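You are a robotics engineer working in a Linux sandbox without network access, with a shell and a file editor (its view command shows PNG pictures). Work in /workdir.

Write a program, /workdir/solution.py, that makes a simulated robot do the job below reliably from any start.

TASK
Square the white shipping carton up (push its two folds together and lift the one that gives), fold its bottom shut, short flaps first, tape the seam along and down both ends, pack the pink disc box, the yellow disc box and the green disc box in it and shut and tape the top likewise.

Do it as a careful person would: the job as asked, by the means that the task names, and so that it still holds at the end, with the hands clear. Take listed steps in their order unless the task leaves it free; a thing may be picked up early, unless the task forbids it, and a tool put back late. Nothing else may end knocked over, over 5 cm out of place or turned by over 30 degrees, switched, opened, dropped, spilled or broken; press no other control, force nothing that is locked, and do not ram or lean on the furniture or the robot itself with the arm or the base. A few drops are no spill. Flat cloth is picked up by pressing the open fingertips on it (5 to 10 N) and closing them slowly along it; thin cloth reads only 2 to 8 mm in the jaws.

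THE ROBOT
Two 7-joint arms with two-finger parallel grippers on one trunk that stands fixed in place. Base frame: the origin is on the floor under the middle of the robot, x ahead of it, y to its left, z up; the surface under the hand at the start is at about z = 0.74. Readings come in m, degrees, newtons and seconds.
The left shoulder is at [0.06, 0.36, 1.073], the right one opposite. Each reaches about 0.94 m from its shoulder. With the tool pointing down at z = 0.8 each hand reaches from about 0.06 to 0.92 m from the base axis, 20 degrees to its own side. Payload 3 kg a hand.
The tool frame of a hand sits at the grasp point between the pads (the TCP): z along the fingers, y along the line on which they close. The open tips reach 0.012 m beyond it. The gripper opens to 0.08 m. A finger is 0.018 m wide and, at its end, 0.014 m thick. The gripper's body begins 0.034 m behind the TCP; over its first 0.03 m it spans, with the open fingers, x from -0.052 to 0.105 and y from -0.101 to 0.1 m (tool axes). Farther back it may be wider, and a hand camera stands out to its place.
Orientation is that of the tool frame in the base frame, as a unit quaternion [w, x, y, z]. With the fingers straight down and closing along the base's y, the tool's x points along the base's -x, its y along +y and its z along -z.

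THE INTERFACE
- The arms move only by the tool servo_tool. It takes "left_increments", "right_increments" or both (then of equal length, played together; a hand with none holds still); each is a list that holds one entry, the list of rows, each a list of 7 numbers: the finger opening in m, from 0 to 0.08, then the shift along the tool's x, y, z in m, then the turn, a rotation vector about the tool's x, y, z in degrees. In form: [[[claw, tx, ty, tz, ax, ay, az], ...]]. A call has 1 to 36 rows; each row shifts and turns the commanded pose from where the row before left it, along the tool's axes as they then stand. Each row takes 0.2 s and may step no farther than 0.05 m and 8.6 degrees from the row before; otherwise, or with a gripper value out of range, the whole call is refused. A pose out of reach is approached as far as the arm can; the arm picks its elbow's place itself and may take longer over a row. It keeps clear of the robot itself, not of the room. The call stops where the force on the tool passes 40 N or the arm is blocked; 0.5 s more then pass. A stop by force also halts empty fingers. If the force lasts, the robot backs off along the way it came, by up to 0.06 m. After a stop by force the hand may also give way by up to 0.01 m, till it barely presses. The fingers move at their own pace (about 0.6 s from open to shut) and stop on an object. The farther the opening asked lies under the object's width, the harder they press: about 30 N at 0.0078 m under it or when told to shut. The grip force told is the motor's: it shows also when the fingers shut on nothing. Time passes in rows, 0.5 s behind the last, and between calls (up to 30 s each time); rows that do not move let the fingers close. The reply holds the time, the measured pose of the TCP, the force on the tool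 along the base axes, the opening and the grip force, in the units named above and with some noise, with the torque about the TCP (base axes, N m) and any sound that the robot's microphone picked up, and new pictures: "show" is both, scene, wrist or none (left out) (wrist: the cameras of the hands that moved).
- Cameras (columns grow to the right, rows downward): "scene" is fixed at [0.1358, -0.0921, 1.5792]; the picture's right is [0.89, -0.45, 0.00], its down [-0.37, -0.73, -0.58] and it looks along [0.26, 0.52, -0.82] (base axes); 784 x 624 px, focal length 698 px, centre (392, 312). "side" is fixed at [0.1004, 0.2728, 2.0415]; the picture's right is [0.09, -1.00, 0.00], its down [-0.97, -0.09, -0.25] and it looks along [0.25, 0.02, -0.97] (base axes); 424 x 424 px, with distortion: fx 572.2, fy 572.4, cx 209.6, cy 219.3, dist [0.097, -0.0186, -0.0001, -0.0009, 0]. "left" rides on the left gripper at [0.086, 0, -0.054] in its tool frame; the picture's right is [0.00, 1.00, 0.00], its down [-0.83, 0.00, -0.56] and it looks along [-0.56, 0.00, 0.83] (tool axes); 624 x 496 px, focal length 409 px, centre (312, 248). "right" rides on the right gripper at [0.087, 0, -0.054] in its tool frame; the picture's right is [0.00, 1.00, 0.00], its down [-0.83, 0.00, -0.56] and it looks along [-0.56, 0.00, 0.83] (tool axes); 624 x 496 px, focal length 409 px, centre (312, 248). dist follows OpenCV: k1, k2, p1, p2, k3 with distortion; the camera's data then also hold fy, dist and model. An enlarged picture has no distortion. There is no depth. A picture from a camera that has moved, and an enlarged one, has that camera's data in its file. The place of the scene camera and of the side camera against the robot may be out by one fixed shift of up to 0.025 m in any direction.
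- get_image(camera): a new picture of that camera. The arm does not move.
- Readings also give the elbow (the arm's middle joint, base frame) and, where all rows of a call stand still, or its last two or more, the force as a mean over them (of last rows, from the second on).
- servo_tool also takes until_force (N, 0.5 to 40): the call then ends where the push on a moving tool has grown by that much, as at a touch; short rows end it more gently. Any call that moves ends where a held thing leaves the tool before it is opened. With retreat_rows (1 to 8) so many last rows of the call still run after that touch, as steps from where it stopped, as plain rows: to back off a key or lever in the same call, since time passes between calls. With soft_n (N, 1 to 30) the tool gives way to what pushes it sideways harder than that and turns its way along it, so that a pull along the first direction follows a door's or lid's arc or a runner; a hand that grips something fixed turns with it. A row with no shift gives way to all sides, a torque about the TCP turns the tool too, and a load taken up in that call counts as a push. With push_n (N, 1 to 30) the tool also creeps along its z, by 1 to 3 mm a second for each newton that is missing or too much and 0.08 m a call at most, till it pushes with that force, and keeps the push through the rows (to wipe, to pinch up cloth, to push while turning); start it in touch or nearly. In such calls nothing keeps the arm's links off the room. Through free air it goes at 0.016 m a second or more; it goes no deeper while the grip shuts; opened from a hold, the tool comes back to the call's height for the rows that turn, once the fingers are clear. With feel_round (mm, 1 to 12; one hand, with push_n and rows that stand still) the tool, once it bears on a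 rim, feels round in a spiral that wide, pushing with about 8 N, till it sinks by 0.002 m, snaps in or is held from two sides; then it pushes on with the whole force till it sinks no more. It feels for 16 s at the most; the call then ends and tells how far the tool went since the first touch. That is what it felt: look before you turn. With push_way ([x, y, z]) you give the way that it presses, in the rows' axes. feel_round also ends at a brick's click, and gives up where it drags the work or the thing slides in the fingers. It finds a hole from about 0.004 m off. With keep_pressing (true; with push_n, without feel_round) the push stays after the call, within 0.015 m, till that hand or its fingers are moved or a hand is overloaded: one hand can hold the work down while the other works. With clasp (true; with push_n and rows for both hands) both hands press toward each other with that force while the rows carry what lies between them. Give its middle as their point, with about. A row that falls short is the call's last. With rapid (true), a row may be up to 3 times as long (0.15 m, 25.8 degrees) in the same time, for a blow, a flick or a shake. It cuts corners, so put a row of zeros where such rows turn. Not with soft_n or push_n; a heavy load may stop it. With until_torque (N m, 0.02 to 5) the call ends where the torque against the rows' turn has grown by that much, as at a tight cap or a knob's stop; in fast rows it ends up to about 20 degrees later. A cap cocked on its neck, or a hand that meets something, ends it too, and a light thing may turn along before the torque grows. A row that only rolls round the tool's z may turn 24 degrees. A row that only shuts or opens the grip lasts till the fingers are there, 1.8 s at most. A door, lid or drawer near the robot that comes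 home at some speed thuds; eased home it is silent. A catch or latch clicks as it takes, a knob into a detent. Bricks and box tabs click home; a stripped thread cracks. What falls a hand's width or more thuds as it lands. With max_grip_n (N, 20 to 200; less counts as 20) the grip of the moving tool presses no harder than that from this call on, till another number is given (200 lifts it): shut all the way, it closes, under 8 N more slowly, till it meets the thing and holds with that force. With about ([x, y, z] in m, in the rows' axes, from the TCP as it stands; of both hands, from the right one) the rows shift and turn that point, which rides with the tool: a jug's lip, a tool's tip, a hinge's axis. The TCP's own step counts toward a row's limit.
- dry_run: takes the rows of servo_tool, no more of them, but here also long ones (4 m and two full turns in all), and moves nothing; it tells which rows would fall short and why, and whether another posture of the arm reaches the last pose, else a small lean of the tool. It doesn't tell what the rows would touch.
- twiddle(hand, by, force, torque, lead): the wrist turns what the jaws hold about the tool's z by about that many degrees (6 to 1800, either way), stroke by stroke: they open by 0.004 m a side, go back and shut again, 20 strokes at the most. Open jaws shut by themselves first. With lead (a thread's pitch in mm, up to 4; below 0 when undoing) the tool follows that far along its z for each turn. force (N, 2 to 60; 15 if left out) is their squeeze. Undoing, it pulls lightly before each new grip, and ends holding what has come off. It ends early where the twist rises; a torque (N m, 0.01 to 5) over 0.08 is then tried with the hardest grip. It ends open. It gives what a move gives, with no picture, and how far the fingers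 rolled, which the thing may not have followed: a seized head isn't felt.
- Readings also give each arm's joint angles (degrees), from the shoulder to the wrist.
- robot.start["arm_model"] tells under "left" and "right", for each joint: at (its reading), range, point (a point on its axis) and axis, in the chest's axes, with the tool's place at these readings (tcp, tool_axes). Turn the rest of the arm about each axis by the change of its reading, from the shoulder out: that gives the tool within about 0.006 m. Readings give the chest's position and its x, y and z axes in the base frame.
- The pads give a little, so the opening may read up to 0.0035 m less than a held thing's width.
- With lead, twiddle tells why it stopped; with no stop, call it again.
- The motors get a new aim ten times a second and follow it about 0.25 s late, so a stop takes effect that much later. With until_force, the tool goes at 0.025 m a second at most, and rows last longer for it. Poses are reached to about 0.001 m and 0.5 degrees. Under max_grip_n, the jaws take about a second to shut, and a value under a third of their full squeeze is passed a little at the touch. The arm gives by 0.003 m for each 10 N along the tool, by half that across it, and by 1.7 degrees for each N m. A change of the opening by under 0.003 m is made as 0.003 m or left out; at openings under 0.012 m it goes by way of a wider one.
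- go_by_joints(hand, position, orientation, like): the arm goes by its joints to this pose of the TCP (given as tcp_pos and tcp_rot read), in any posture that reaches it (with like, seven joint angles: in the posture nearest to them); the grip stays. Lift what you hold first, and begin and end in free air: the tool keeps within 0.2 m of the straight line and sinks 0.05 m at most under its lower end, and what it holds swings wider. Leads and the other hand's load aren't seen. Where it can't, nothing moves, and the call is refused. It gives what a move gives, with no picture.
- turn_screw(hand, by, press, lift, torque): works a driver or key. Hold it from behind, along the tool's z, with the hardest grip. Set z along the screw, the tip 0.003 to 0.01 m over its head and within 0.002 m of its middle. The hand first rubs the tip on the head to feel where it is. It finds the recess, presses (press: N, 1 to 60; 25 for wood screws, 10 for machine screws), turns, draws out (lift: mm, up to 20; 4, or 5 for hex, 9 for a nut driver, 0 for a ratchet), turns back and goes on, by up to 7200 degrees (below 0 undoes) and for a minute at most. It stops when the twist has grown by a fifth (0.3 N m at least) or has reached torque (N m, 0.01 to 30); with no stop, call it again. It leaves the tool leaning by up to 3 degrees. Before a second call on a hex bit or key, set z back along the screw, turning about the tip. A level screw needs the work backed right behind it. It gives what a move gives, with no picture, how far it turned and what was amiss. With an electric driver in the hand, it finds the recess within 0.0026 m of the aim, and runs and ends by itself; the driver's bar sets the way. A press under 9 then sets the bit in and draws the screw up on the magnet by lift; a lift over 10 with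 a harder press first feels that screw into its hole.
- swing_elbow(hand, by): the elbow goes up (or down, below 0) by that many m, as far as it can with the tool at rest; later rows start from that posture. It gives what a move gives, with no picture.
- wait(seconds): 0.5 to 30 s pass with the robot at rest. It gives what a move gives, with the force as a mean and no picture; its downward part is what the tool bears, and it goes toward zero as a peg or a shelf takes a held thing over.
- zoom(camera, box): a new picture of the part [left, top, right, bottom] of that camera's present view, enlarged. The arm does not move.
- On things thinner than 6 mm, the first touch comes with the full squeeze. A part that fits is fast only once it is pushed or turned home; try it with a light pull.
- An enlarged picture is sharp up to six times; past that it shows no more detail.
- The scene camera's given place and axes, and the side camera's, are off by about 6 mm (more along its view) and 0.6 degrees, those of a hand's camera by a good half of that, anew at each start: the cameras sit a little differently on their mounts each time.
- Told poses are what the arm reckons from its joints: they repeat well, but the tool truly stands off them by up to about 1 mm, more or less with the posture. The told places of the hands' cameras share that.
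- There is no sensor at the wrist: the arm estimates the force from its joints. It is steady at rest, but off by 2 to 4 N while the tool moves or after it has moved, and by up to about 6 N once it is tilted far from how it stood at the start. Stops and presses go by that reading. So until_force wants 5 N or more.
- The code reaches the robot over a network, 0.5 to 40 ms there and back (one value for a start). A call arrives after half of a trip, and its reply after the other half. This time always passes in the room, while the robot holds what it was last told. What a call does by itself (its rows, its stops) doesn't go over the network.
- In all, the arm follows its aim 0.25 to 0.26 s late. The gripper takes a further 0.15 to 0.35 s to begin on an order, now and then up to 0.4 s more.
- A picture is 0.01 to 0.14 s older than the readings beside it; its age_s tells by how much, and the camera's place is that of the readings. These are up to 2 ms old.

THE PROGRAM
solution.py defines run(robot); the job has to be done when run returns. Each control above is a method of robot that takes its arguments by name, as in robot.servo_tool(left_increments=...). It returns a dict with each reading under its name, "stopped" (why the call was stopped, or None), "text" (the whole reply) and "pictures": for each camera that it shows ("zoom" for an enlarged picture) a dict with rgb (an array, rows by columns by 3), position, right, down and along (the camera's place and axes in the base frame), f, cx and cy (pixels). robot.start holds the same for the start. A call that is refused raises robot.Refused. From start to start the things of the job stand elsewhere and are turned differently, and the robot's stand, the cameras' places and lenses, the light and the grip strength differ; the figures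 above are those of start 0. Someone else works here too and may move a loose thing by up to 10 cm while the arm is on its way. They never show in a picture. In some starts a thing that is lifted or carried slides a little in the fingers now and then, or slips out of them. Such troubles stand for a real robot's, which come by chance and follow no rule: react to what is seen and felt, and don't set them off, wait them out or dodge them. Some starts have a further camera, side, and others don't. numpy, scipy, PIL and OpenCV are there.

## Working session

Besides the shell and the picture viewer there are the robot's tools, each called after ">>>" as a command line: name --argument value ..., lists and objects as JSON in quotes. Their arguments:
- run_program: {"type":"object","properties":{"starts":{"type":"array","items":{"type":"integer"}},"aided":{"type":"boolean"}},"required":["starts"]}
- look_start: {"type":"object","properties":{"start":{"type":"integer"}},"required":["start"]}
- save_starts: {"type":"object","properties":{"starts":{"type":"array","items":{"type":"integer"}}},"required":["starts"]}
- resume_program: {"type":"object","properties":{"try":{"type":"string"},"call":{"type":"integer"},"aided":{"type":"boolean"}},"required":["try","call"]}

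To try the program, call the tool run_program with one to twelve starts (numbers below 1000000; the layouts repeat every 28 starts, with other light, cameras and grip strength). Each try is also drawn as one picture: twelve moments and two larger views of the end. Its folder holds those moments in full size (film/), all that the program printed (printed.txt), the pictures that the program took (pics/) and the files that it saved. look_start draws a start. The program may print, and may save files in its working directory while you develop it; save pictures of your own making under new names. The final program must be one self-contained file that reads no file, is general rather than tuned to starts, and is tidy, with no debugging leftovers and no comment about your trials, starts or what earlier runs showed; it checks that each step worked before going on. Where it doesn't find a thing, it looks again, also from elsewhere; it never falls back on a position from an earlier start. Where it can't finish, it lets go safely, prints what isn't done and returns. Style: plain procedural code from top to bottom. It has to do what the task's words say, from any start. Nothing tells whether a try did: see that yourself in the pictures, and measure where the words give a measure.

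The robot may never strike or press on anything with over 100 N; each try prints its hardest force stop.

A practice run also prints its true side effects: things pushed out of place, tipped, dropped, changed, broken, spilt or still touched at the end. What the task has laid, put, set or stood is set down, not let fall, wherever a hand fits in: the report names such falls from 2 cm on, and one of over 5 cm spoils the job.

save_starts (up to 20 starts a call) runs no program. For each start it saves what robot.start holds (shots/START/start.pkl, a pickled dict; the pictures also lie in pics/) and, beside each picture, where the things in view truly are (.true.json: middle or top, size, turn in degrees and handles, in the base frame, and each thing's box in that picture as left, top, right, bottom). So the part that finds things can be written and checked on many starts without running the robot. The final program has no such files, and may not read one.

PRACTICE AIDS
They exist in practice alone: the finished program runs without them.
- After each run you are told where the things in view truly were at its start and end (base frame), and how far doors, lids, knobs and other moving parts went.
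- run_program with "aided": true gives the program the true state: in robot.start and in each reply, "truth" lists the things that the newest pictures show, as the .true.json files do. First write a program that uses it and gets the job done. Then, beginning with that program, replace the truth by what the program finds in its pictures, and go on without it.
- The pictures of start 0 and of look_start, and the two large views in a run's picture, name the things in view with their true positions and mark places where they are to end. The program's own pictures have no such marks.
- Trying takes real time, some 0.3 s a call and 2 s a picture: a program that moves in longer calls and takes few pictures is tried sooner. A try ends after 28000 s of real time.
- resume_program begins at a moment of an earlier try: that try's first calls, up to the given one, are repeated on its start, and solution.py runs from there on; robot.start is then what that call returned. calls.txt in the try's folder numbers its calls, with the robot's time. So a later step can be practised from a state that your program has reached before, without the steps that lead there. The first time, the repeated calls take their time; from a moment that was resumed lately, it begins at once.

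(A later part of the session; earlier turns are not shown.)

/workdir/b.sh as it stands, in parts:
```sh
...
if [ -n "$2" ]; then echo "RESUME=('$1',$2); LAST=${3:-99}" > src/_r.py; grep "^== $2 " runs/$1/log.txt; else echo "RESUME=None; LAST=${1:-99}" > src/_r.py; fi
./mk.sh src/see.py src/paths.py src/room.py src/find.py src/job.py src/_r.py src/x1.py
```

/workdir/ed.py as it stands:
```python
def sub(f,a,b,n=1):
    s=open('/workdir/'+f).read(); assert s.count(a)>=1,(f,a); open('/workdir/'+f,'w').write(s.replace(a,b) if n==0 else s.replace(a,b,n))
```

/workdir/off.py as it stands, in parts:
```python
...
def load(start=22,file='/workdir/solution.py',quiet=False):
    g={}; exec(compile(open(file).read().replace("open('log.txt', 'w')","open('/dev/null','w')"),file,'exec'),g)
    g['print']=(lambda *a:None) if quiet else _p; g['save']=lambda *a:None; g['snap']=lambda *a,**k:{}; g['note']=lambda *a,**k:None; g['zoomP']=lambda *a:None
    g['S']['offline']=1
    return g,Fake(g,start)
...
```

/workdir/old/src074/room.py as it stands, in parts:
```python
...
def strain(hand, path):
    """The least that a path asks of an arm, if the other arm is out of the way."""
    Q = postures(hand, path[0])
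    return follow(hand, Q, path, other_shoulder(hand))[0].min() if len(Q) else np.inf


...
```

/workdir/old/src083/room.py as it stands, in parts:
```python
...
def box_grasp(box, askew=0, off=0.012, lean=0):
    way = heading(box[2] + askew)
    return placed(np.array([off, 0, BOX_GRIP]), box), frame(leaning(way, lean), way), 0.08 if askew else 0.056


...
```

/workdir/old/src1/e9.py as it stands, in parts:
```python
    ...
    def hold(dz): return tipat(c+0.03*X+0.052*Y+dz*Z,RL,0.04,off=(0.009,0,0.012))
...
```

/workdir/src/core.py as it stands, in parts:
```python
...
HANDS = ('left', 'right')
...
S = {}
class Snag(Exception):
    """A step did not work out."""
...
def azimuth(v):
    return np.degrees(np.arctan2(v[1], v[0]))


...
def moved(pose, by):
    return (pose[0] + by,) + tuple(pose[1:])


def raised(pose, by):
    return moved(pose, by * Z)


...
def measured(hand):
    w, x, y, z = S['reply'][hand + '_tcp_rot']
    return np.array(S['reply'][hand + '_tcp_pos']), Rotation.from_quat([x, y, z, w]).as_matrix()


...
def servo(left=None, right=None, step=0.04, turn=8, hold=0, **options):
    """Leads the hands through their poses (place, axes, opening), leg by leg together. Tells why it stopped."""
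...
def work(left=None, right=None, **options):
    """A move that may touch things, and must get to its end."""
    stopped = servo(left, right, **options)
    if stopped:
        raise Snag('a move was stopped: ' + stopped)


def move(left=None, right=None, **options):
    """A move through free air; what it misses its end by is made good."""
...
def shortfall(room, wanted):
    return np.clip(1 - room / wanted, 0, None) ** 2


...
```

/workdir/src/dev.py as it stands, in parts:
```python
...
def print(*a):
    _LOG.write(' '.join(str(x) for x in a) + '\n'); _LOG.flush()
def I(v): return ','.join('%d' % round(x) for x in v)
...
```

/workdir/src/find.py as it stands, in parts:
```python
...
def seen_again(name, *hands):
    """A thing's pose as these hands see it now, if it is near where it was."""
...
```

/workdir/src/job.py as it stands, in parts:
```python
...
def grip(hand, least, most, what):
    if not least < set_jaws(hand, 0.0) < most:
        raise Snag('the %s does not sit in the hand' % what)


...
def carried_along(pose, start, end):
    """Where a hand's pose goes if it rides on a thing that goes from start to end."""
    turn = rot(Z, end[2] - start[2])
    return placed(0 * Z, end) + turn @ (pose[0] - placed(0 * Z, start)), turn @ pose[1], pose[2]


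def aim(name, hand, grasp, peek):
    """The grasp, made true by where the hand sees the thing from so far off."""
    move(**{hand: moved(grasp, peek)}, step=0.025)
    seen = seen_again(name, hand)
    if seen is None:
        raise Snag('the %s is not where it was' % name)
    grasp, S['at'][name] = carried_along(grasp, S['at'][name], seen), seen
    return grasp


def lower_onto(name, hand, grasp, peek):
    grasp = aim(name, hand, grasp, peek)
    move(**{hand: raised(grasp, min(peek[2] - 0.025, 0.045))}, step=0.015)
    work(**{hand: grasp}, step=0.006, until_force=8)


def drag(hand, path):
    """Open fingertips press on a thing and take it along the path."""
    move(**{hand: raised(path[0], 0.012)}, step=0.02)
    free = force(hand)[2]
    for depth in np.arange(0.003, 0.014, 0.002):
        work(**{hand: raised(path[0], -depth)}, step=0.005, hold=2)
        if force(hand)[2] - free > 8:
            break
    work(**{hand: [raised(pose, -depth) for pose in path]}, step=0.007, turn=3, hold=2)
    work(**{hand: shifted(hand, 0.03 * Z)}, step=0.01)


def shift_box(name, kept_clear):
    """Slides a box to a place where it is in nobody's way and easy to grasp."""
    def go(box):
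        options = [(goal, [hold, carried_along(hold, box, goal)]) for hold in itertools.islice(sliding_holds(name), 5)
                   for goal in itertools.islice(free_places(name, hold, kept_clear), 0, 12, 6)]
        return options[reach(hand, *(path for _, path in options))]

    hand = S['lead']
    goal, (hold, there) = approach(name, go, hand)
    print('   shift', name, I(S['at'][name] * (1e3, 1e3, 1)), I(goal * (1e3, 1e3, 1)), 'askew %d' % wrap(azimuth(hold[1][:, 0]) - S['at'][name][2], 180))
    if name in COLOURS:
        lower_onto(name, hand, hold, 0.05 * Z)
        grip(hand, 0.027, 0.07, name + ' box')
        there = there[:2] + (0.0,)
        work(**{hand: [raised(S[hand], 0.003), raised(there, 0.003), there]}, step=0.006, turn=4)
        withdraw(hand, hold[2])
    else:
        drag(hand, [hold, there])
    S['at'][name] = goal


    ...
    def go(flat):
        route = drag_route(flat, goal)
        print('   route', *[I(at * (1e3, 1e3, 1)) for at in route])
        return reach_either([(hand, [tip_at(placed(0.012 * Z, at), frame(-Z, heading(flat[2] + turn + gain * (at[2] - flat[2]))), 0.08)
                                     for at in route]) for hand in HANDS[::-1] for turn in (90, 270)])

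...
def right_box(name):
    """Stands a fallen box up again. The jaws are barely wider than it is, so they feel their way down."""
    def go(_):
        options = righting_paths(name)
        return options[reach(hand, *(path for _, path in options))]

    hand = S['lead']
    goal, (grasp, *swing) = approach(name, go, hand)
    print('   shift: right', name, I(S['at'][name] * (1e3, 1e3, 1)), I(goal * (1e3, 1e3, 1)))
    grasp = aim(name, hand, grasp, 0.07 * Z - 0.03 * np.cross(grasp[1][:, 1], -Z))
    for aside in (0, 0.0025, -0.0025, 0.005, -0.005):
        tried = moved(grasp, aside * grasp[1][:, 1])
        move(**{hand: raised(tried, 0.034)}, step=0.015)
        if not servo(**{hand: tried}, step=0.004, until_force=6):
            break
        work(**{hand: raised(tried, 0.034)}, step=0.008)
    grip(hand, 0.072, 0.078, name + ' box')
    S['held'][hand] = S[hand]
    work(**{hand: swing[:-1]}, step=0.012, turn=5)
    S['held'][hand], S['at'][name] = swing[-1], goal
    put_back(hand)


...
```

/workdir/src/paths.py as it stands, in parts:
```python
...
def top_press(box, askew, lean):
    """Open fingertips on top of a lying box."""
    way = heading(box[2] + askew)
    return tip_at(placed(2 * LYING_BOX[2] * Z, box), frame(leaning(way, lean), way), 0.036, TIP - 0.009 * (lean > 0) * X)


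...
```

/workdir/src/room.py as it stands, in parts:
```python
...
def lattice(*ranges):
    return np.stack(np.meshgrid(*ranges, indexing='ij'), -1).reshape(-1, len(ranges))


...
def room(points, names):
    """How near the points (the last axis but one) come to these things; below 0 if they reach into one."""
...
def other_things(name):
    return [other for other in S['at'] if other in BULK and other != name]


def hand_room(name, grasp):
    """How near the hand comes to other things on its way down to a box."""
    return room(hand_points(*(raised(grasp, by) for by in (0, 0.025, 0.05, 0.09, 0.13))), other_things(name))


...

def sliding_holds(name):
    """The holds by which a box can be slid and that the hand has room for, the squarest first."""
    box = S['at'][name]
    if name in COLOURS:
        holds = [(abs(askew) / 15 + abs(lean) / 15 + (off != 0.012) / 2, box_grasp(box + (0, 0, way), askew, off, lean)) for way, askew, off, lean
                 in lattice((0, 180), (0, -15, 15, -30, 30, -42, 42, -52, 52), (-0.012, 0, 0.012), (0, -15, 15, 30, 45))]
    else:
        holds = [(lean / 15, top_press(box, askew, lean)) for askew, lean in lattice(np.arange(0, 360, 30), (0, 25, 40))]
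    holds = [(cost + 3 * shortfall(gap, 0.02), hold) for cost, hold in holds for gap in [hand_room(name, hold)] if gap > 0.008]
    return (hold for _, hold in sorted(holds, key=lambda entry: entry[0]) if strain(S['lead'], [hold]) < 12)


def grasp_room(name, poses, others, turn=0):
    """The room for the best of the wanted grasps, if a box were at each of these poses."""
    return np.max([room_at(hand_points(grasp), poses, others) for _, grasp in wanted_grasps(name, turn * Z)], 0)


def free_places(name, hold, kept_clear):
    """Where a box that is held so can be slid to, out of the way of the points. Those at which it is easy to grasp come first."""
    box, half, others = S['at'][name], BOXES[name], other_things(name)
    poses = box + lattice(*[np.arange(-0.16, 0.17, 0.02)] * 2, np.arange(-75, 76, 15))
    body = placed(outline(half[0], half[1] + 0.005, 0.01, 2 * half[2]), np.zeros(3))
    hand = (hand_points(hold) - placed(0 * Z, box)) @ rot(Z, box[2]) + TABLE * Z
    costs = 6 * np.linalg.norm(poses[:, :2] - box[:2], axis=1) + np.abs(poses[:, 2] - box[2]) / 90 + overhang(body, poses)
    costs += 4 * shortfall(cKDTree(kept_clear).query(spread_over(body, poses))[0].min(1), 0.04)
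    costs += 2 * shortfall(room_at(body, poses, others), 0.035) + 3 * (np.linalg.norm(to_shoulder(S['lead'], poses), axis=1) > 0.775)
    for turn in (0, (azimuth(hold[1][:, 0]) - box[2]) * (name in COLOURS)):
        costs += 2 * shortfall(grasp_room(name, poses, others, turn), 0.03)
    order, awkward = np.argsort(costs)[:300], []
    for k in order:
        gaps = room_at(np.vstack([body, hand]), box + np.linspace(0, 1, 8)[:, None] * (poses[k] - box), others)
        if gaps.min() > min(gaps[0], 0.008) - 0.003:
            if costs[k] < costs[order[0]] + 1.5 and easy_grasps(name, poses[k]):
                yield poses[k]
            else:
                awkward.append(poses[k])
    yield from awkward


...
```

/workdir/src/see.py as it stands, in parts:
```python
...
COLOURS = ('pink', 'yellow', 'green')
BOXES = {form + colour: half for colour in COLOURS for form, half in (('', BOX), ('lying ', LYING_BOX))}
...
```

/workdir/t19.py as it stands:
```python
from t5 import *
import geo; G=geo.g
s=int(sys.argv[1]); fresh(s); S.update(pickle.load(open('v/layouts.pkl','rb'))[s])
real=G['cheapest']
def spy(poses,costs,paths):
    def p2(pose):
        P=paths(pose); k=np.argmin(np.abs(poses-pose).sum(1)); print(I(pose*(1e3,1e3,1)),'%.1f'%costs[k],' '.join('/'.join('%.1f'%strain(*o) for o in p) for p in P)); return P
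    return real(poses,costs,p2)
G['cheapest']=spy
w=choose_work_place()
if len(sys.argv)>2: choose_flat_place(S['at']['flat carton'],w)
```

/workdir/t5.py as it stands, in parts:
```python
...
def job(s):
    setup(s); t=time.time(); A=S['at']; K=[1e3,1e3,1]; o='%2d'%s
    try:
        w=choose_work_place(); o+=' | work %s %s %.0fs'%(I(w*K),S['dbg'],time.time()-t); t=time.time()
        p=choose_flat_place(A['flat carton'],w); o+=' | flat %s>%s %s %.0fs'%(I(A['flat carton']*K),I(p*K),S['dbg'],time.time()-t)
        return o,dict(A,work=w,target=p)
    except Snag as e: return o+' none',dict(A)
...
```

View /workdir/v/a.png

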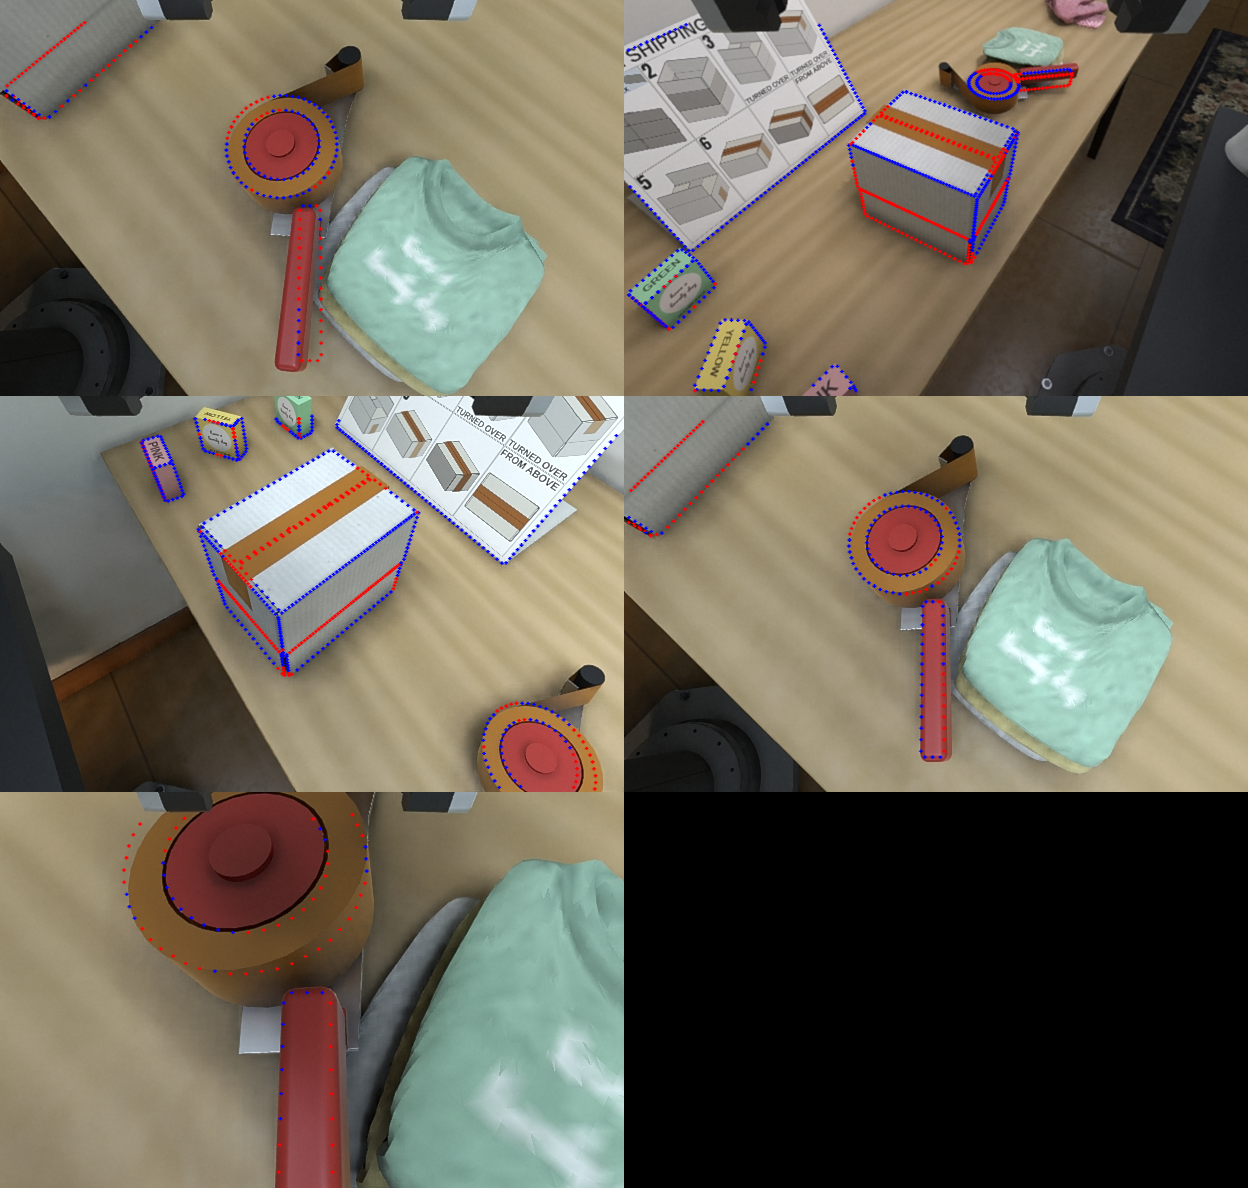

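```bash
cd /workdir && python3 - <<'EOF'
from ed import sub
s=open('src/job.py').read()
a,b=s.index('def aim('),s.index('def drag(')
s=s[:a]+'''def lower_onto(name, hand, grasp, peek):
    """Makes the grasp true by where the hand sees the thing from so far off, and feels its way down to it."""
    move(**{hand: moved(grasp, peek)}, step=0.025)
    seen = seen_again(name, hand)
    if seen is None:
        raise Snag('the %s is not where it was' % name)
    grasp, S['at'][name] = carried_along(grasp, S['at'][name], seen), seen
    for aside in (0, 0.0025, -0.0025, 0.005, -0.005):
        tried = moved(grasp, aside * grasp[1][:, 1])
        hover = raised(tried, min(peek[2] - 0.025, 0.045))
        move(**{hand: hover}, step=0.015)
        servo(**{hand: tried}, step=0.005, until_force=7)
        if S[hand][0][2] < tried[0][2] + 0.007:
            return
        print('     !! felt', I(measured(hand)[0] * 1e3))
        work(**{hand: hover}, step=0.008)
    raise Snag('the fingers do not get round the %s' % name)


'''+s[b:]
a,b=s.index("    grasp = aim(name, hand, grasp, 0.07"),s.index("    grip(hand, 0.072")
s=s[:a]+"    lower_onto(name, hand, grasp, 0.07 * Z - 0.03 * np.cross(grasp[1][:, 1], -Z))\n"+s[b:]
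open('src/job.py','w').write(s)
sub('src/job.py','''    """Stands a fallen box up again. The jaws are barely wider than it is, so they feel their way down."""''','''    """Stands a fallen box up again."""''')
sub('src/job.py',"""    def go(box):
        options = [(goal, [hold, carried_along(hold, box, goal)]) for hold in itertools.islice(sliding_holds(name), 5)
                   for goal in itertools.islice(free_places(name, hold, kept_clear), 0, 12, 6)]
""","""    def go(_):
        options = [(goal, [hold, carried_along(hold, box, goal)]) for box, hold in itertools.islice(sliding_holds(name), 5)
                   for goal in itertools.islice(free_places(name, box, hold, kept_clear), 0, 12, 6)]
""")
sub('src/job.py',"grip(hand, 0.027, 0.07, name","grip(hand, 0.027, 0.078, name")
s=open('src/room.py').read()
a,b=s.index('def sliding_holds'),s.index('def grasp_room')
s=s[:a]+'''def sliding_holds(name):
    """The holds by which a box can be slid and that the hand has room for, the squarest first.
    Each comes after the pose that the box takes in it, as jaws that shut askew turn it."""
    box, leans = S['at'][name], np.arange(-45, 46, 15)
    if name in COLOURS:
        holds = [((abs(askew) + abs(lean)) / 15 + (off != 0.012) / 2, box + askew * Z, box_grasp(box + way * Z, askew, off, lean))
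                 for way, askew, off, lean in lattice((0, 180), (0, -15, 15, -30, 30, -44, 44), (-0.012, 0, 0.012), leans)]
        holds += [(2.5 + abs(lean) / 15, box, box_grasp(box, across, 0, lean)) for across, lean in lattice((90, 270), leans)]
    else:
        holds = [(lean / 15, box, top_press(box, askew, lean)) for askew, lean in lattice(np.arange(0, 360, 30), (0, 25, 40))]
    holds = [(cost + 3 * shortfall(gap, 0.02), at, hold) for cost, at, hold in holds for gap in [hand_room(name, hold)] if gap > 0.008]
    return ((at, hold) for _, at, hold in sorted(holds, key=lambda entry: entry[0]) if strain(S['lead'], [hold]) < 12)


'''+s[b:]
open('src/room.py','w').write(s)
sub('src/room.py',"def free_places(name, hold, kept_clear):","def free_places(name, box, hold, kept_clear):")
sub('src/room.py',"    box, half, others = S['at'][name], BOXES[name], other_things(name)\n","    half, others = BOXES[name], other_things(name)\n")
sub('src/room.py',"""    for turn in (0, (azimuth(hold[1][:, 0]) - box[2]) * (name in COLOURS)):
        costs += 2 * shortfall(grasp_room(name, poses, others, turn), 0.03)
""","""    costs += 4 * shortfall(grasp_room(name, poses, others), 0.03)
""")
sub('t19.py',"S.update(pickle.load(open('v/layouts.pkl','rb'))[s])","S.update(pickle.load(open('v/layouts.pkl','rb'))[s]); S['lead']=HANDS[s in (8,25)]")
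EOF
cut -c1-200 v/sim_b.txt | tail -n +21 | sed 's/\[[0-9]*\]SNAG elbow [-0-9,]* //g'; python3 t19.py 0 | head -20
```

```text
21 ok 52s | W 525,102,0 0.1+0.2 F 500,119,-35 2.0+1.1 R43 R25 | 0:wall=0
22 ok 43s | W 525,88,0 0.2+0.2 F 539,125,-5 0.5+1.0 R33 R25 | 6:rlim2=-4 12:wall=3
23 ok 45s | W 559,97,0 0.5+0.1 F 532,54,0 0.4+0.9 R24 R25 yellow 670,312,-9 | 
24 ok 30s | W 552,97,0 0.4+0.1 F 494,55,0 0.8+0.9 R24 R25 | 
26 ok 36s | W 528,106,0 0.1+0.2 F 570,175,-15 1.1+0.9 R43 R25 | 
27 ok 52s | W 487,95,0 0.2+0.8 F 475,110,5 0.9+1.3 R24 R25 | 
429,120,-6 0.6 0.4 0.1 21.6 0.6 0.5 0.4 0.1 0.1 0.0 0.1/0.1/0.0/33.0/21.9/21.6
429,156,12 0.9 0.1 7.3 0.0 21.5 1.1 0.8 0.3 0.4 0.0 0.0/0.0/0.0/0.5/0.5/0.6
393,84,6 1.0 5.3 7.5 0.2 21.3 1.1 0.9 0.3 0.5 0.0 0.1/0.1/0.1/0.1/0.2/0.2
375,138,0 1.1 0.5 0.2 21.6 98.2 21.3 0.9 0.5 0.5 0.0 0.1/0.1/0.0/38.8/22.5/21.8
429,192,-6 1.2 0.4 0.1 21.7 0.6 0.7 0.5 0.1 0.2 0.0 27.1/27.3/26.3/29.8/32.3/inf
375,192,12 1.6 0.0 0.0 0.3 109.5 21.9 21.5 0.8 0.9 0.0 0.3/0.2/0.1/21.9/21.8/21.7
447,84,18 1.7 7.4 7.3 0.0 0.8 0.9 0.7 0.1 0.6 0.0 0.7/0.8/1.0/0.0/0.0/0.0
429,228,12 1.8 0.0 0.1 0.1 21.5 1.1 0.8 0.4 0.4 0.0 0.3/0.1/24.4/63.5/49.2/22.0
393,120,24 1.8 7.4 7.3 0.0 33.0 22.1 21.7 0.6 21.8 0.0 0.7/0.8/0.9/0.0/0.0/0.0
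393,156,-18 2.0 22.2 0.6 1.8 0.5 0.9 0.6 0.2 0.2 0.0 33.4/33.2/32.9/30.7/inf/inf
411,156,0 0.8 0.2 0.0 1.4 21.2 0.9 0.6 0.3 0.3 0.0 0.2/0.0/0.0/70.6/22.6/21.9
375,210,-6 1.9 1.5 0.2 21.8 21.2 21.3 1.0 0.6 0.6 0.0 28.7/28.9/28.5/inf/inf/inf
411,120,6 0.8 0.2 7.3 0.2 21.3 1.0 0.8 0.3 0.4 0.0 0.0/0.0/0.0/0.6/0.7/0.7
429,264,-6 2.3 2.8 0.2 1.5 0.3 1.0 0.7 0.2 22.4 0.0 44.7/45.5/43.1/33.2/inf/inf
429,84,0 1.0 7.4 7.4 0.5 0.7 0.6 0.4 0.0 0.1 0.0 0.0/0.0/0.0/0.5/0.5/0.6
393,102,-6 1.0 0.6 5.1 21.9 21.1 0.8 0.6 0.2 0.2 0.0 0.0/0.0/0.0/22.5/21.8/21.6
447,156,-6 1.2 0.3 0.0 21.6 0.5 0.4 0.3 0.0 0.0 0.0 2.6/2.3/1.5/31.3/35.7/22.0
375,264,6 2.5 0.8 0.0 1.0 21.7 21.7 1.9 0.8 22.9 0.0 27.8/27.0/27.1/inf/inf/inf
411,192,24 2.0 0.0 0.1 0.0 105.3 21.9 21.6 0.7 21.1 0.0 0.2/0.2/21.3/0.2/0.2/0.3
411,192,6 1.3 0.1 0.0 0.5 21.6 1.1 0.8 0.4 0.4 0.0 0.4/0.1/0.1/71.2/59.9/22.0
```

```bash
cd /workdir && ls && wc -l src/*.py && cat b.sh
```

```text
__pycache__
b.sh
ed.py
geo.py
gv.py
kin.py
lay.py
mk.sh
mkcache.py
mont.py
off.py
old
ortho.py
pics
rep.sh
runs
shots
show.sh
sim.py
solution.py
src
start0
t1.py
t10.py
t11.py
t12.py
t13.py
t14.py
t15.py
t16.py
t17.py
t18.py
t19.py
t2.py
t20.py
t21.py
t3.py
t4.py
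t5.py
t6.py
t7.py
t8.py
t9.py
v
vis.py
     1 src/_r.py
   491 src/core.py
   103 src/dev.py
   126 src/find.py
   512 src/job.py
   193 src/paths.py
   255 src/room.py
   330 src/see.py
    31 src/truth.py
    18 src/x1.py
    18 src/x2.py
  2078 total
#!/bin/bash
# b.sh [folder step] [last]: builds solution.py, for a fresh or a resumed run
if [ -n "$2" ]; then echo "RESUME=('$1',$2); LAST=${3:-99}" > src/_r.py; grep "^== $2 " runs/$1/log.txt; else echo "RESUME=None; LAST=${1:-99}" > src/_r.py; fi
./mk.sh src/see.py src/paths.py src/room.py src/find.py src/job.py src/_r.py src/x1.py
```

```bash
cd /workdir && cat src/core.py
```

```text
import itertools
import re

import cv2
import numpy as np
from scipy.spatial import cKDTree
from scipy.spatial.transform import Rotation

X, Y, Z = np.eye(3)
HANDS = ('left', 'right')
SIDE = {'left': 1, 'right': -1}
TABLE, TALLEST = 0.74, 1.01
TIP = np.array([0, 0, 0.012])
EYE = np.array([0.0865, 0, -0.054])
S = {}


class Snag(Exception):
    """A step did not work out."""


# ---------------------------------------------------------------- geometry

def sin(degrees):
    return np.sin(np.radians(degrees))


def cos(degrees):
    return np.cos(np.radians(degrees))


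def unit(v):
    return np.array(v, float) / np.linalg.norm(v)


def rot(axis, degrees):
    return Rotation.from_rotvec(unit(axis) * np.radians(degrees)).as_matrix()


def heading(degrees):
    return np.array([cos(degrees), sin(degrees), 0])


def azimuth(v):
    return np.degrees(np.arctan2(v[1], v[0]))


def wrap(degrees, period=360):
    return (degrees + period / 2) % period - period / 2


def turn_between(R0, R1):
    return Rotation.from_matrix(R0.T @ R1).as_rotvec(degrees=True)


def frame(z, x):
    """Axes with this z, and x as near to the given one as can be."""
    z = unit(z)
    x = unit(x - z * (x @ z))
    return np.column_stack([x, np.cross(z, x), z])


def leaning(way, degrees):
    """The direction that leans from straight down toward a level way."""
    return way * sin(degrees) - Z * cos(degrees)


def tip_at(point, R, opening, tip=TIP):
    """The hand pose that puts a point of the fingers (tool axes) at a place."""
    return point - R @ np.array(tip), R, opening


def moved(pose, by):
    return (pose[0] + by,) + tuple(pose[1:])


def raised(pose, by):
    return moved(pose, by * Z)


def between(start, path, step, turn):
    """The poses at even steps from start through each pose of the path, as a list per leg."""
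    legs = []
    for end in path:
        by = turn_between(start[1], end[1])
        count = int(np.ceil(max(np.linalg.norm(end[0] - start[0]) / step, np.linalg.norm(by) / turn, 1e-6) - 1e-9))
        legs.append((start, end, by, max(count, 1)))
        start = end
    return legs


def along(leg, share):
    start, end, by, _ = leg
    return start[0] + (end[0] - start[0]) * share, start[1] @ Rotation.from_rotvec(by * share, degrees=True).as_matrix()


# ---------------------------------------------------------------- moving the hands

def measured(hand):
    w, x, y, z = S['reply'][hand + '_tcp_rot']
    return np.array(S['reply'][hand + '_tcp_pos']), Rotation.from_quat([x, y, z, w]).as_matrix()


def force(hand):
    return np.array(S['reply'][hand + '_ft_force'])


def jaws(hand):
    return S['reply'][hand + '_gripper_width']


def joints(hand):
    return np.array(S['reply'][hand + '_joint angles'], float)


def take_reply(reply):
    S['reply'] = reply
    for line in re.findall(r'heard: (.*)', reply['text']):
        S['heard'] += re.findall(r'[a-z]+', line)
    return reply


def sync(hand):
    S[hand] = measured(hand) + (S[hand][2],)


def keep_off_wall():
    """Raises the left elbow if the servo has let it swing out toward the room's wall."""
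    for _ in range(3):
        balls = arm_balls('left', joints('left')[None])[0]
        shoulder, elbow, wrist = balls[1:3].mean(0), balls[5:7].mean(0), balls[WRIST - 1]
        outward = unit(np.cross(Z, wrist - shoulder))
        if wall_gaps(balls)[LINKS:WRIST].min() > 0.022 or (elbow - shoulder) @ outward < 0.02:
            return
        print('SNAG elbow', I(joints('left')))
        take_reply(S['robot'].swing_elbow(hand='left', by=0.012))


def servo(left=None, right=None, step=0.04, turn=8, hold=0, **options):
    """Leads the hands through their poses (place, axes, opening), leg by leg together. Tells why it stopped."""
    paths = {h: p if isinstance(p, list) else [p] for h, p in zip(HANDS, (left, right)) if p is not None}
    count = max(len(p) for p in paths.values())
    legs = {h: between(S[h], p + p[-1:] * (count - len(p)), step, turn) for h, p in paths.items()}
    poses = {h: [S[h]] for h in paths}
    for k in range(count):
        rows = max(legs[h][k][3] for h in paths)
        for h in paths:
            poses[h] += [along(legs[h][k], (i + 1) / rows) + (legs[h][k][1][2],) for i in range(rows)]
    for h in paths:
        poses[h] += poses[h][-1:] * hold
    for first in range(0, len(poses[h]) - 1, 36):
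        rows = {}
        for h in paths:
            part = poses[h][first:first + 37]
            rows[h + '_increments'] = [[[float(v) for v in (b[2], *(a[1].T @ (b[0] - a[0])), *turn_between(a[1], b[1]))]
                                        for a, b in zip(part, part[1:])]]
            S[h] = part[-1]
        reply = take_reply(S['robot'].servo_tool(**rows, **options))
        trace(paths, rows)
        if reply['stopped'] or 'commanded pose' in reply['text']:
            for h in paths:
                sync(h)
        if 'left' in paths:
            keep_off_wall()
        if reply['stopped']:
            return reply['stopped']
    return None


def work(left=None, right=None, **options):
    """A move that may touch things, and must get to its end."""
    stopped = servo(left, right, **options)
    if stopped:
        raise Snag('a move was stopped: ' + stopped)


def move(left=None, right=None, **options):
    """A move through free air; what it misses its end by is made good."""
    work(left, right, **options)
    for hand, path in zip(HANDS, (left, right)):
        for attempt in range(3):
            aim, (place, axes) = S[hand], measured(hand)
            if path is None or np.linalg.norm(aim[0] - place) < 0.002 and np.linalg.norm(turn_between(aim[1], axes)) < 0.8:
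                break
            if attempt == 2:
                if np.linalg.norm(aim[0] - place) > 0.01:
                    sync(hand)
                    raise Snag('the %s hand does not reach its place' % hand)
            else:
                sync(hand)
                work(**{hand: aim}, step=0.02, turn=4, hold=1)


def led(lead, other):
    """The paths of the lead hand, which is the one nearer to the work, and of the other hand, in the order left, right."""
    return (lead, other)[::SIDE[S['lead']]]


def shifted(hand, by):
    return moved(S[hand], by)


def set_jaws(hand, opening):
    work(**{hand: S[hand][:2] + (opening,)}, hold=3)
    return jaws(hand)


def pause(seconds):
    take_reply(S['robot'].wait(seconds=seconds))


# ---------------------------------------------------------------- choosing the arms' postures

# Balls that cover an arm: its shoulder, then its links, its wrist and its hand from these numbers on.
BALL_RADII = np.array([75, 75, 75, 75, 75, 65, 65, 65, 65, 50, 50, 50, 60, 55, 55, 55, 38, 38, 38, 28, 20]) / 1000
LINKS, WRIST, HAND = 3, 13, 16
TOOL_BALLS = np.array([[0, 0, -.245], [0, 0, -.2], [0, 0, -.15], [0, -.068, -.07], [0, 0, -.07], [0, .068, -.07],
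                       [.093, 0, -.068], [0, 0, -.005]])


def arm_chain(hand, Q):
    """Tool places, tool axes, joint points and joint axes for a batch of joint readings."""
    model = S['arms'][hand]
    R, t, points, axes = np.tile(np.eye(3), (len(Q), 1, 1)), np.tile(S['chest'], (len(Q), 1)), [], []
    for i in range(7):
        axis, point = unit(model['axis'][i]), np.array(model['point'][i])
        points.append(R @ point + t)
        axes.append(R @ axis)
        Ri = Rotation.from_rotvec((Q[:, i:i + 1] - model['at'][i]) * axis, degrees=True).as_matrix()
        t, R = t + np.einsum('nij,nj->ni', R, point - Ri @ point), R @ Ri
    return R @ np.array(model['tcp']) + t, R @ np.array(model['tool_axes']).T, np.stack(points, 1), np.stack(axes, 1)


def arm_balls(hand, Q):
    p, R, points, axes = arm_chain(hand, Q)
    shoulder, upper, elbow, wrist = (points[:, i] for i in (1, 2, 3, 4))
    balls = [shoulder - 0.12 * Z, shoulder + 0.06 * axes[:, 1], shoulder - 0.06 * axes[:, 1]]
    balls += [(shoulder + upper) / 2, upper, elbow + 0.05 * axes[:, 3], elbow - 0.05 * axes[:, 3]]
    forearm = SIDE[hand] * axes[:, 4]
    balls += [wrist + back * forearm for back in (0.3, 0.2)]
    balls += [wrist + back * forearm - 0.085 * axes[:, 5] for back in (0.13, 0.06, 0)] + [wrist]
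    return np.concatenate([np.stack(balls, 1), p[:, None] + TOOL_BALLS @ R.transpose(0, 2, 1)], 1)


def arm_solve(hand, Q, place, axes, rounds):
    """Moves each posture to the pose by the least joint motion, as the servo does."""
    for left in range(rounds, -1, -1):
        p, R, points, joint_axes = arm_chain(hand, Q)
        miss = np.hstack([place - p, 0.3 * Rotation.from_matrix(axes @ R.transpose(0, 2, 1)).as_rotvec()])
        if not left:
            return Q, np.linalg.norm(miss, axis=1)
        J = np.concatenate([np.cross(joint_axes, p[:, None] - points), 0.3 * joint_axes], 2)
        dq = (J @ np.linalg.solve(J.transpose(0, 2, 1) @ J + 1e-4 * np.eye(6), miss[..., None]))[..., 0]
        Q = Q + np.degrees(dq / np.maximum(1, np.abs(dq).max(1, keepdims=True) / 0.4))


def shortfall(room, wanted):
    return np.clip(1 - room / wanted, 0, None) ** 2


def wall_gaps(balls):
    normal, distance = S['wall']
    return distance - balls @ normal - BALL_RADII


def posture_cost(hand, Q, other, paired=False):
    """Grows near the joints' ends, the room's wall, the things on the table and the other arm's balls.
    Hands that work as a pair may come near each other."""
    low, high = np.array(S['arms'][hand]['range']).T
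    low[3] = 30
    margin = np.minimum(Q - low, high - Q)
    cost = shortfall(margin, 25).sum(1) + 20 * (margin.min(1) < 2) + 0.5 * (Q[:, 2] / 90) ** 2
    balls = arm_balls(hand, Q)
    to_wall = wall_gaps(balls)
    cost += 6 * shortfall(to_wall[:, LINKS:WRIST].min(1) - 0.004, 0.046) + shortfall(to_wall[:, WRIST:].min(1), 0.03)
    cluttered = (hand == 'left') | (to_wall > S['lane']) & ((balls - S['corner']) @ S['inward'] > -BALL_RADII)
    cost += 3 * shortfall((balls[..., 2] - BALL_RADII - TABLE - 0.09 * cluttered)[:, LINKS:HAND].min(1), 0.04)
    cost += 6 * shortfall(room(balls[:, LINKS:WRIST], S['at'].keys() & {'leaflet', 'standing carton'}) - 0.055, 0.03)
    cost += 0.3 * shortfall(balls[:, 5:7, 2].mean(1) - 1.0, 0.3)
    gaps = np.linalg.norm(balls[:, :, None] - other, axis=3) - BALL_RADII[:, None] - BALL_RADII
    gaps[..., HAND:, HAND:] += 1 if paired else -0.015
    gap = gaps.min((1, 2))
    return cost + 4 * shortfall(gap, 0.06) + 20 * (gap < 0.004) + 20 * (to_wall[:, LINKS:WRIST].min(1) < 0.01) + 20 * (to_wall[:, WRIST:].min(1) < 0.002)


def follow(hand, Q, path, other):
    """The worst cost of each posture as the servo leads it along the path, and the postures at the path's poses.
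    The other arm's balls are given for each pose if the hands work as a pair, or once if it stands still."""
    paired, other = len(other) > 1, np.broadcast_to(other, (len(path),) + other.shape[1:])
    worst, track = posture_cost(hand, Q, other[0], paired), [Q]
    for k, leg in enumerate(between(path[0], path[1:], 0.04, 10)):
        for i in range(leg[3]):
            share, before = (i + 1) / leg[3], Q
            Q, miss = arm_solve(hand, Q, *along(leg, share), 3)
            jump = np.clip(np.abs(Q - before).max(1) / 22 - 1, 0, None)
            cost = posture_cost(hand, Q, other[k] * (1 - share) + other[k + 1] * share, paired)
            worst = np.maximum(worst, cost + 1000 * miss * (miss > 0.001) + 3 * jump)
        track.append(Q)
    return worst, np.stack(track, 1)


def postures(hand, pose):
    """A spread of the postures that reach a pose."""
    low, high = np.array(S['arms'][hand]['range']).T
    spread = (-60, -30, 0, 30, 60)
    Q = np.array([joints(hand)] + [[a, 25, b, 120, c, 55, 0] for a in spread for b in spread for c in (-110, -40, 40, 110)])
    twist = Rotation.from_matrix(arm_chain(hand, Q)[1].transpose(0, 2, 1) @ pose[1]).as_quat()
    Q[:, 6] -= SIDE[hand] * np.degrees(2 * np.arctan2(twist[:, 2], twist[:, 3]))
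    Q, miss = arm_solve(hand, Q, pose[0], pose[1], 20)
    Q = wrap(Q - (low + high) / 2) + (low + high) / 2
    Q = Q[(miss < 0.001) & (Q > low).all(1) & (Q < high).all(1)]
    return Q[np.unique(np.round(Q / 8), axis=0, return_index=True)[1]]


def to_shoulder(hand, places):
    return (S['chest'] + S['arms'][hand]['point'][0] - places) * (1, 1, 0)


def other_arm(hand):
    other = HANDS[hand == 'left']
    return arm_balls(other, joints(other)[None])


def other_shoulder(hand):
    return other_arm(hand) + 9 * (np.arange(len(BALL_RADII)) >= LINKS)[:, None]


def plan(hand, path, standing, working=None):
    """The ways to get to the path's first pose, the best first: (rank, postures along the path, whether by the joints).
    The other arm's balls are given as it stands meanwhile, and as it then works along the path, if it does."""
    now, Q = joints(hand)[None], postures(hand, path[0])
    at_rest = posture_cost(hand, now, standing[0])[0]
    way, track = follow(hand, now, [S[hand], path[0]], standing)
    start, ways = measured(hand)[0], np.zeros(len(Q))
    for share in np.linspace(0.1, 0.9, 7) if len(Q) else ():
        midway = now + (Q - now) * share
        place = arm_chain(hand, midway)[0]
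        stray = np.linalg.norm(place - start - (path[0][0] - start) * share, axis=1)
        sunk = min(start[2], path[0][0][2]) - place[:, 2]
        ways = np.maximum(ways, posture_cost(hand, midway, standing[0]) + 2 * (stray > 0.18) + 2 * (sunk > 0.045))
    effort = np.append(0.25 + 0.07 * (np.abs(Q - now)[:, :6].sum(1) / 90) ** 2, 0)
    cost, tracks = follow(hand, np.vstack([Q, track[:, -1]]), path, standing if working is None else working)
    rank = cost + effort + 0.7 * np.clip(np.append(ways, way) - np.maximum(cost, at_rest), 0, None)
    return [(rank[k], tracks[k], k < len(Q)) for k in np.argsort(rank) if rank[k] < 15]


def clear_height(axes):
    """How high the tool must be, turned this way, for the whole hand to pass over all that stands on the table."""
    return TALLEST + 0.07 - ((TOOL_BALLS @ axes.T)[:, 2] - BALL_RADII[-len(TOOL_BALLS):]).min()


def above(hand, pose):
    """The pose at that height; drawn toward the shoulder if the arm does not stretch so far up there."""
    pose = raised(pose, max(0, clear_height(pose[1]) - pose[0][2]))
    back = to_shoulder(hand, pose[0])
    for by in np.arange(0, 0.09, 0.02) if np.linalg.norm(back) > 0.68 else ():
        if len(postures(hand, moved(pose, (by - 0.012) * unit(back)))):
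            return moved(pose, by * unit(back))
    return pose


def rise(*hands):
    low = {h: above(h, S[h]) for h in hands if clear_height(S[h][1]) > S[h][0][2] + 0.005}
    if low:
        work(**low)


def travel(hand, pose, ways):
    """Takes the first of these ways that the robot will go. Gives the postures planned from there on."""
    x, y, z, w = Rotation.from_matrix(pose[1]).as_quat()
    for rank, track, by_joints in ways[:6]:
        if by_joints:
            try:
                reply = take_reply(S['robot'].go_by_joints(hand=hand, position=pose[0].tolist(), like=track[0].tolist(),
                                                           orientation=[float(v) for v in (w, x, y, z)]))
            except S['robot'].Refused:
                continue
            sync(hand)
            if reply['stopped']:
                raise Snag('a move was stopped: ' + reply['stopped'])
        move(**{hand: pose})
        trace_plan(hand, rank, by_joints, track)
        return track
    raise Snag('the %s arm has no posture for the next move' % hand)


def apart(right, left, distance=0.32):
    """The right hand's pose, taken so far to its side that both hands can turn freely."""
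    ahead, aside, _ = (left[0] - right[0]) @ rot(Z, S['work'][2])
    by = np.sqrt(distance ** 2 - ahead ** 2) - aside if abs(ahead) < distance else 0
    return moved(right, -max(by, 0) * heading(S['work'][2] + 90))


def reach_both(*choices):
    """Takes both hands over the first poses of two paths that are gone in step, in postures that suit the whole paths.
    Of several such pairs it takes the easiest, and tells which."""
    rise(*HANDS)
    found = []
    for ahead, distance in ((0, 0.32), (0.1, 0.32), (0, 0.22)):
        for k, (left, right) in enumerate(choices):
            left, right = [above('left', left[0])] * 2 + left, [above('right', right[0])] + right
            right.insert(0, apart(moved(right[0], ahead * heading(S['work'][2])), left[0], distance))
            for rank, track, _ in plan('left', left, other_shoulder('left'))[:4]:
                ways = plan('right', right, other_arm('right'), arm_balls('left', track))
                found += [(rank + ways[0][0] + (distance < 0.3), k, left, right, ways)] if ways else []
        if found and min(entry[0] for entry in found) < 4.5:
            break
    if not found:
        raise Snag('the arms have no postures for the next move')
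    _, best, left, right, ways = min(found, key=lambda entry: entry[0])
    track = travel('right', right[0], ways)
    travel('left', left[0], plan('left', left, other_arm('left'), arm_balls('right', track)))
    move(right=right[1])
    return best


def looking(target, way, slope, distance):
    """The hand pose whose camera sees the target along a level way, so many degrees downward."""
    axes = frame(leaning(way, 56 - slope), -way)
    return target - distance * leaning(way, 90 - slope) - axes @ EYE, axes, 0.08


def reach(hand, *paths):
    """Takes the hand over the first pose of a path, in a posture that suits the whole path; if need be by a detour.
    Of several paths it takes the first that is easy for the arm, or else the easiest, and tells which."""
    rise(hand)
    found = []
    for detour in (0 * Z, -0.12 * S['wall'][0], 0.1 * S['inward']):
        for k, path in enumerate(paths):
            top = above(hand, path[0])
            over = [moved(top, detour), top]
            ways = plan(hand, over + path, other_arm(hand))
            found += [(ways[0][0] + 0.2 * k + 0.3 * detour.any(), k, over, ways)] if ways else []
            if ways and found[-1][0] < 1.5:
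                break
        if found and min(entry[0] - 0.2 * entry[1] for entry in found) < 2.5:
            break
    if not found:
        raise Snag('the %s arm has no posture for the next move' % hand)
    _, best, over, ways = min(found, key=lambda entry: entry[0])
    travel(hand, over[0], ways)
    if (over[0][0] != over[1][0]).any():
        move(**{hand: over[1]})
    return best


def hand_balls(poses):
    return np.vstack([place + TOOL_BALLS @ axes.T for place, axes, _ in poses])


def park(*hands, clear_of=()):
    """Each hand goes to its own side, from where it looks at the work; farther back if the other hand is to take some poses."""
    rise(*hands)
    if 'right' in hands and np.linalg.norm(apart(S['right'], S['left'])[0] - S['right'][0]) > 0:
        work(right=apart(S['right'], S['left']))
    x, y, yaw = S['work']
    for hand in sorted(hands, reverse=True):
        views = [looking(np.array([x, y, TABLE + 0.14]), heading(yaw - aside * SIDE[hand]), slope - 50 * more, distance + more)
                 for more in ((0.14, 0.07, 0) if clear_of else (0,))
                 for aside, slope, distance in ((55, 52, 0.48), (40, 49, 0.5), (70, 55, 0.48), (85, 62, 0.48), (25, 42, 0.52), (15, 35, 0.6))]
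        if clear_of:
            views.sort(key=lambda view: -min(cKDTree(hand_balls(clear_of)).query(hand_balls([view]))[0].min(), 0.19))
        reach(hand, *([view] for view in views))


def make_way(hand, path):
    park(HANDS[hand == 'left'], clear_of=[above(hand, path[0])] + path)


def strain(hand, path):
    """The least that a path asks of an arm, if the other arm is out of the way."""
    path = [above(hand, path[0])] + path
    Q = postures(hand, path[0])
    return follow(hand, Q, path, other_shoulder(hand))[0].min() if len(Q) else np.inf


def reach_either(options):
    """Of several (hand, path), takes a hand over the start of one that is easy for it. Gives that one."""
    loads = [strain(hand, path) + 0.1 * k for k, (hand, path) in enumerate(options)]
    hand = options[np.argmin(loads)][0]
    paths = [options[k][1] for k in np.argsort(loads) if options[k][0] == hand]
    make_way(hand, paths[0])
    return hand, paths[reach(hand, *paths)]


def begin(robot):
    S.update(robot=robot, arms=robot.start['arm_model'], chest=np.array(robot.start['chest position']),
             heard=[], lane=0, casts={}, mounts=np.zeros((2, 6)), at={}, held={})
    take_reply(robot.start)
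    for hand in HANDS:
        S[hand] = measured(hand) + (min(jaws(hand), 0.08),)
```

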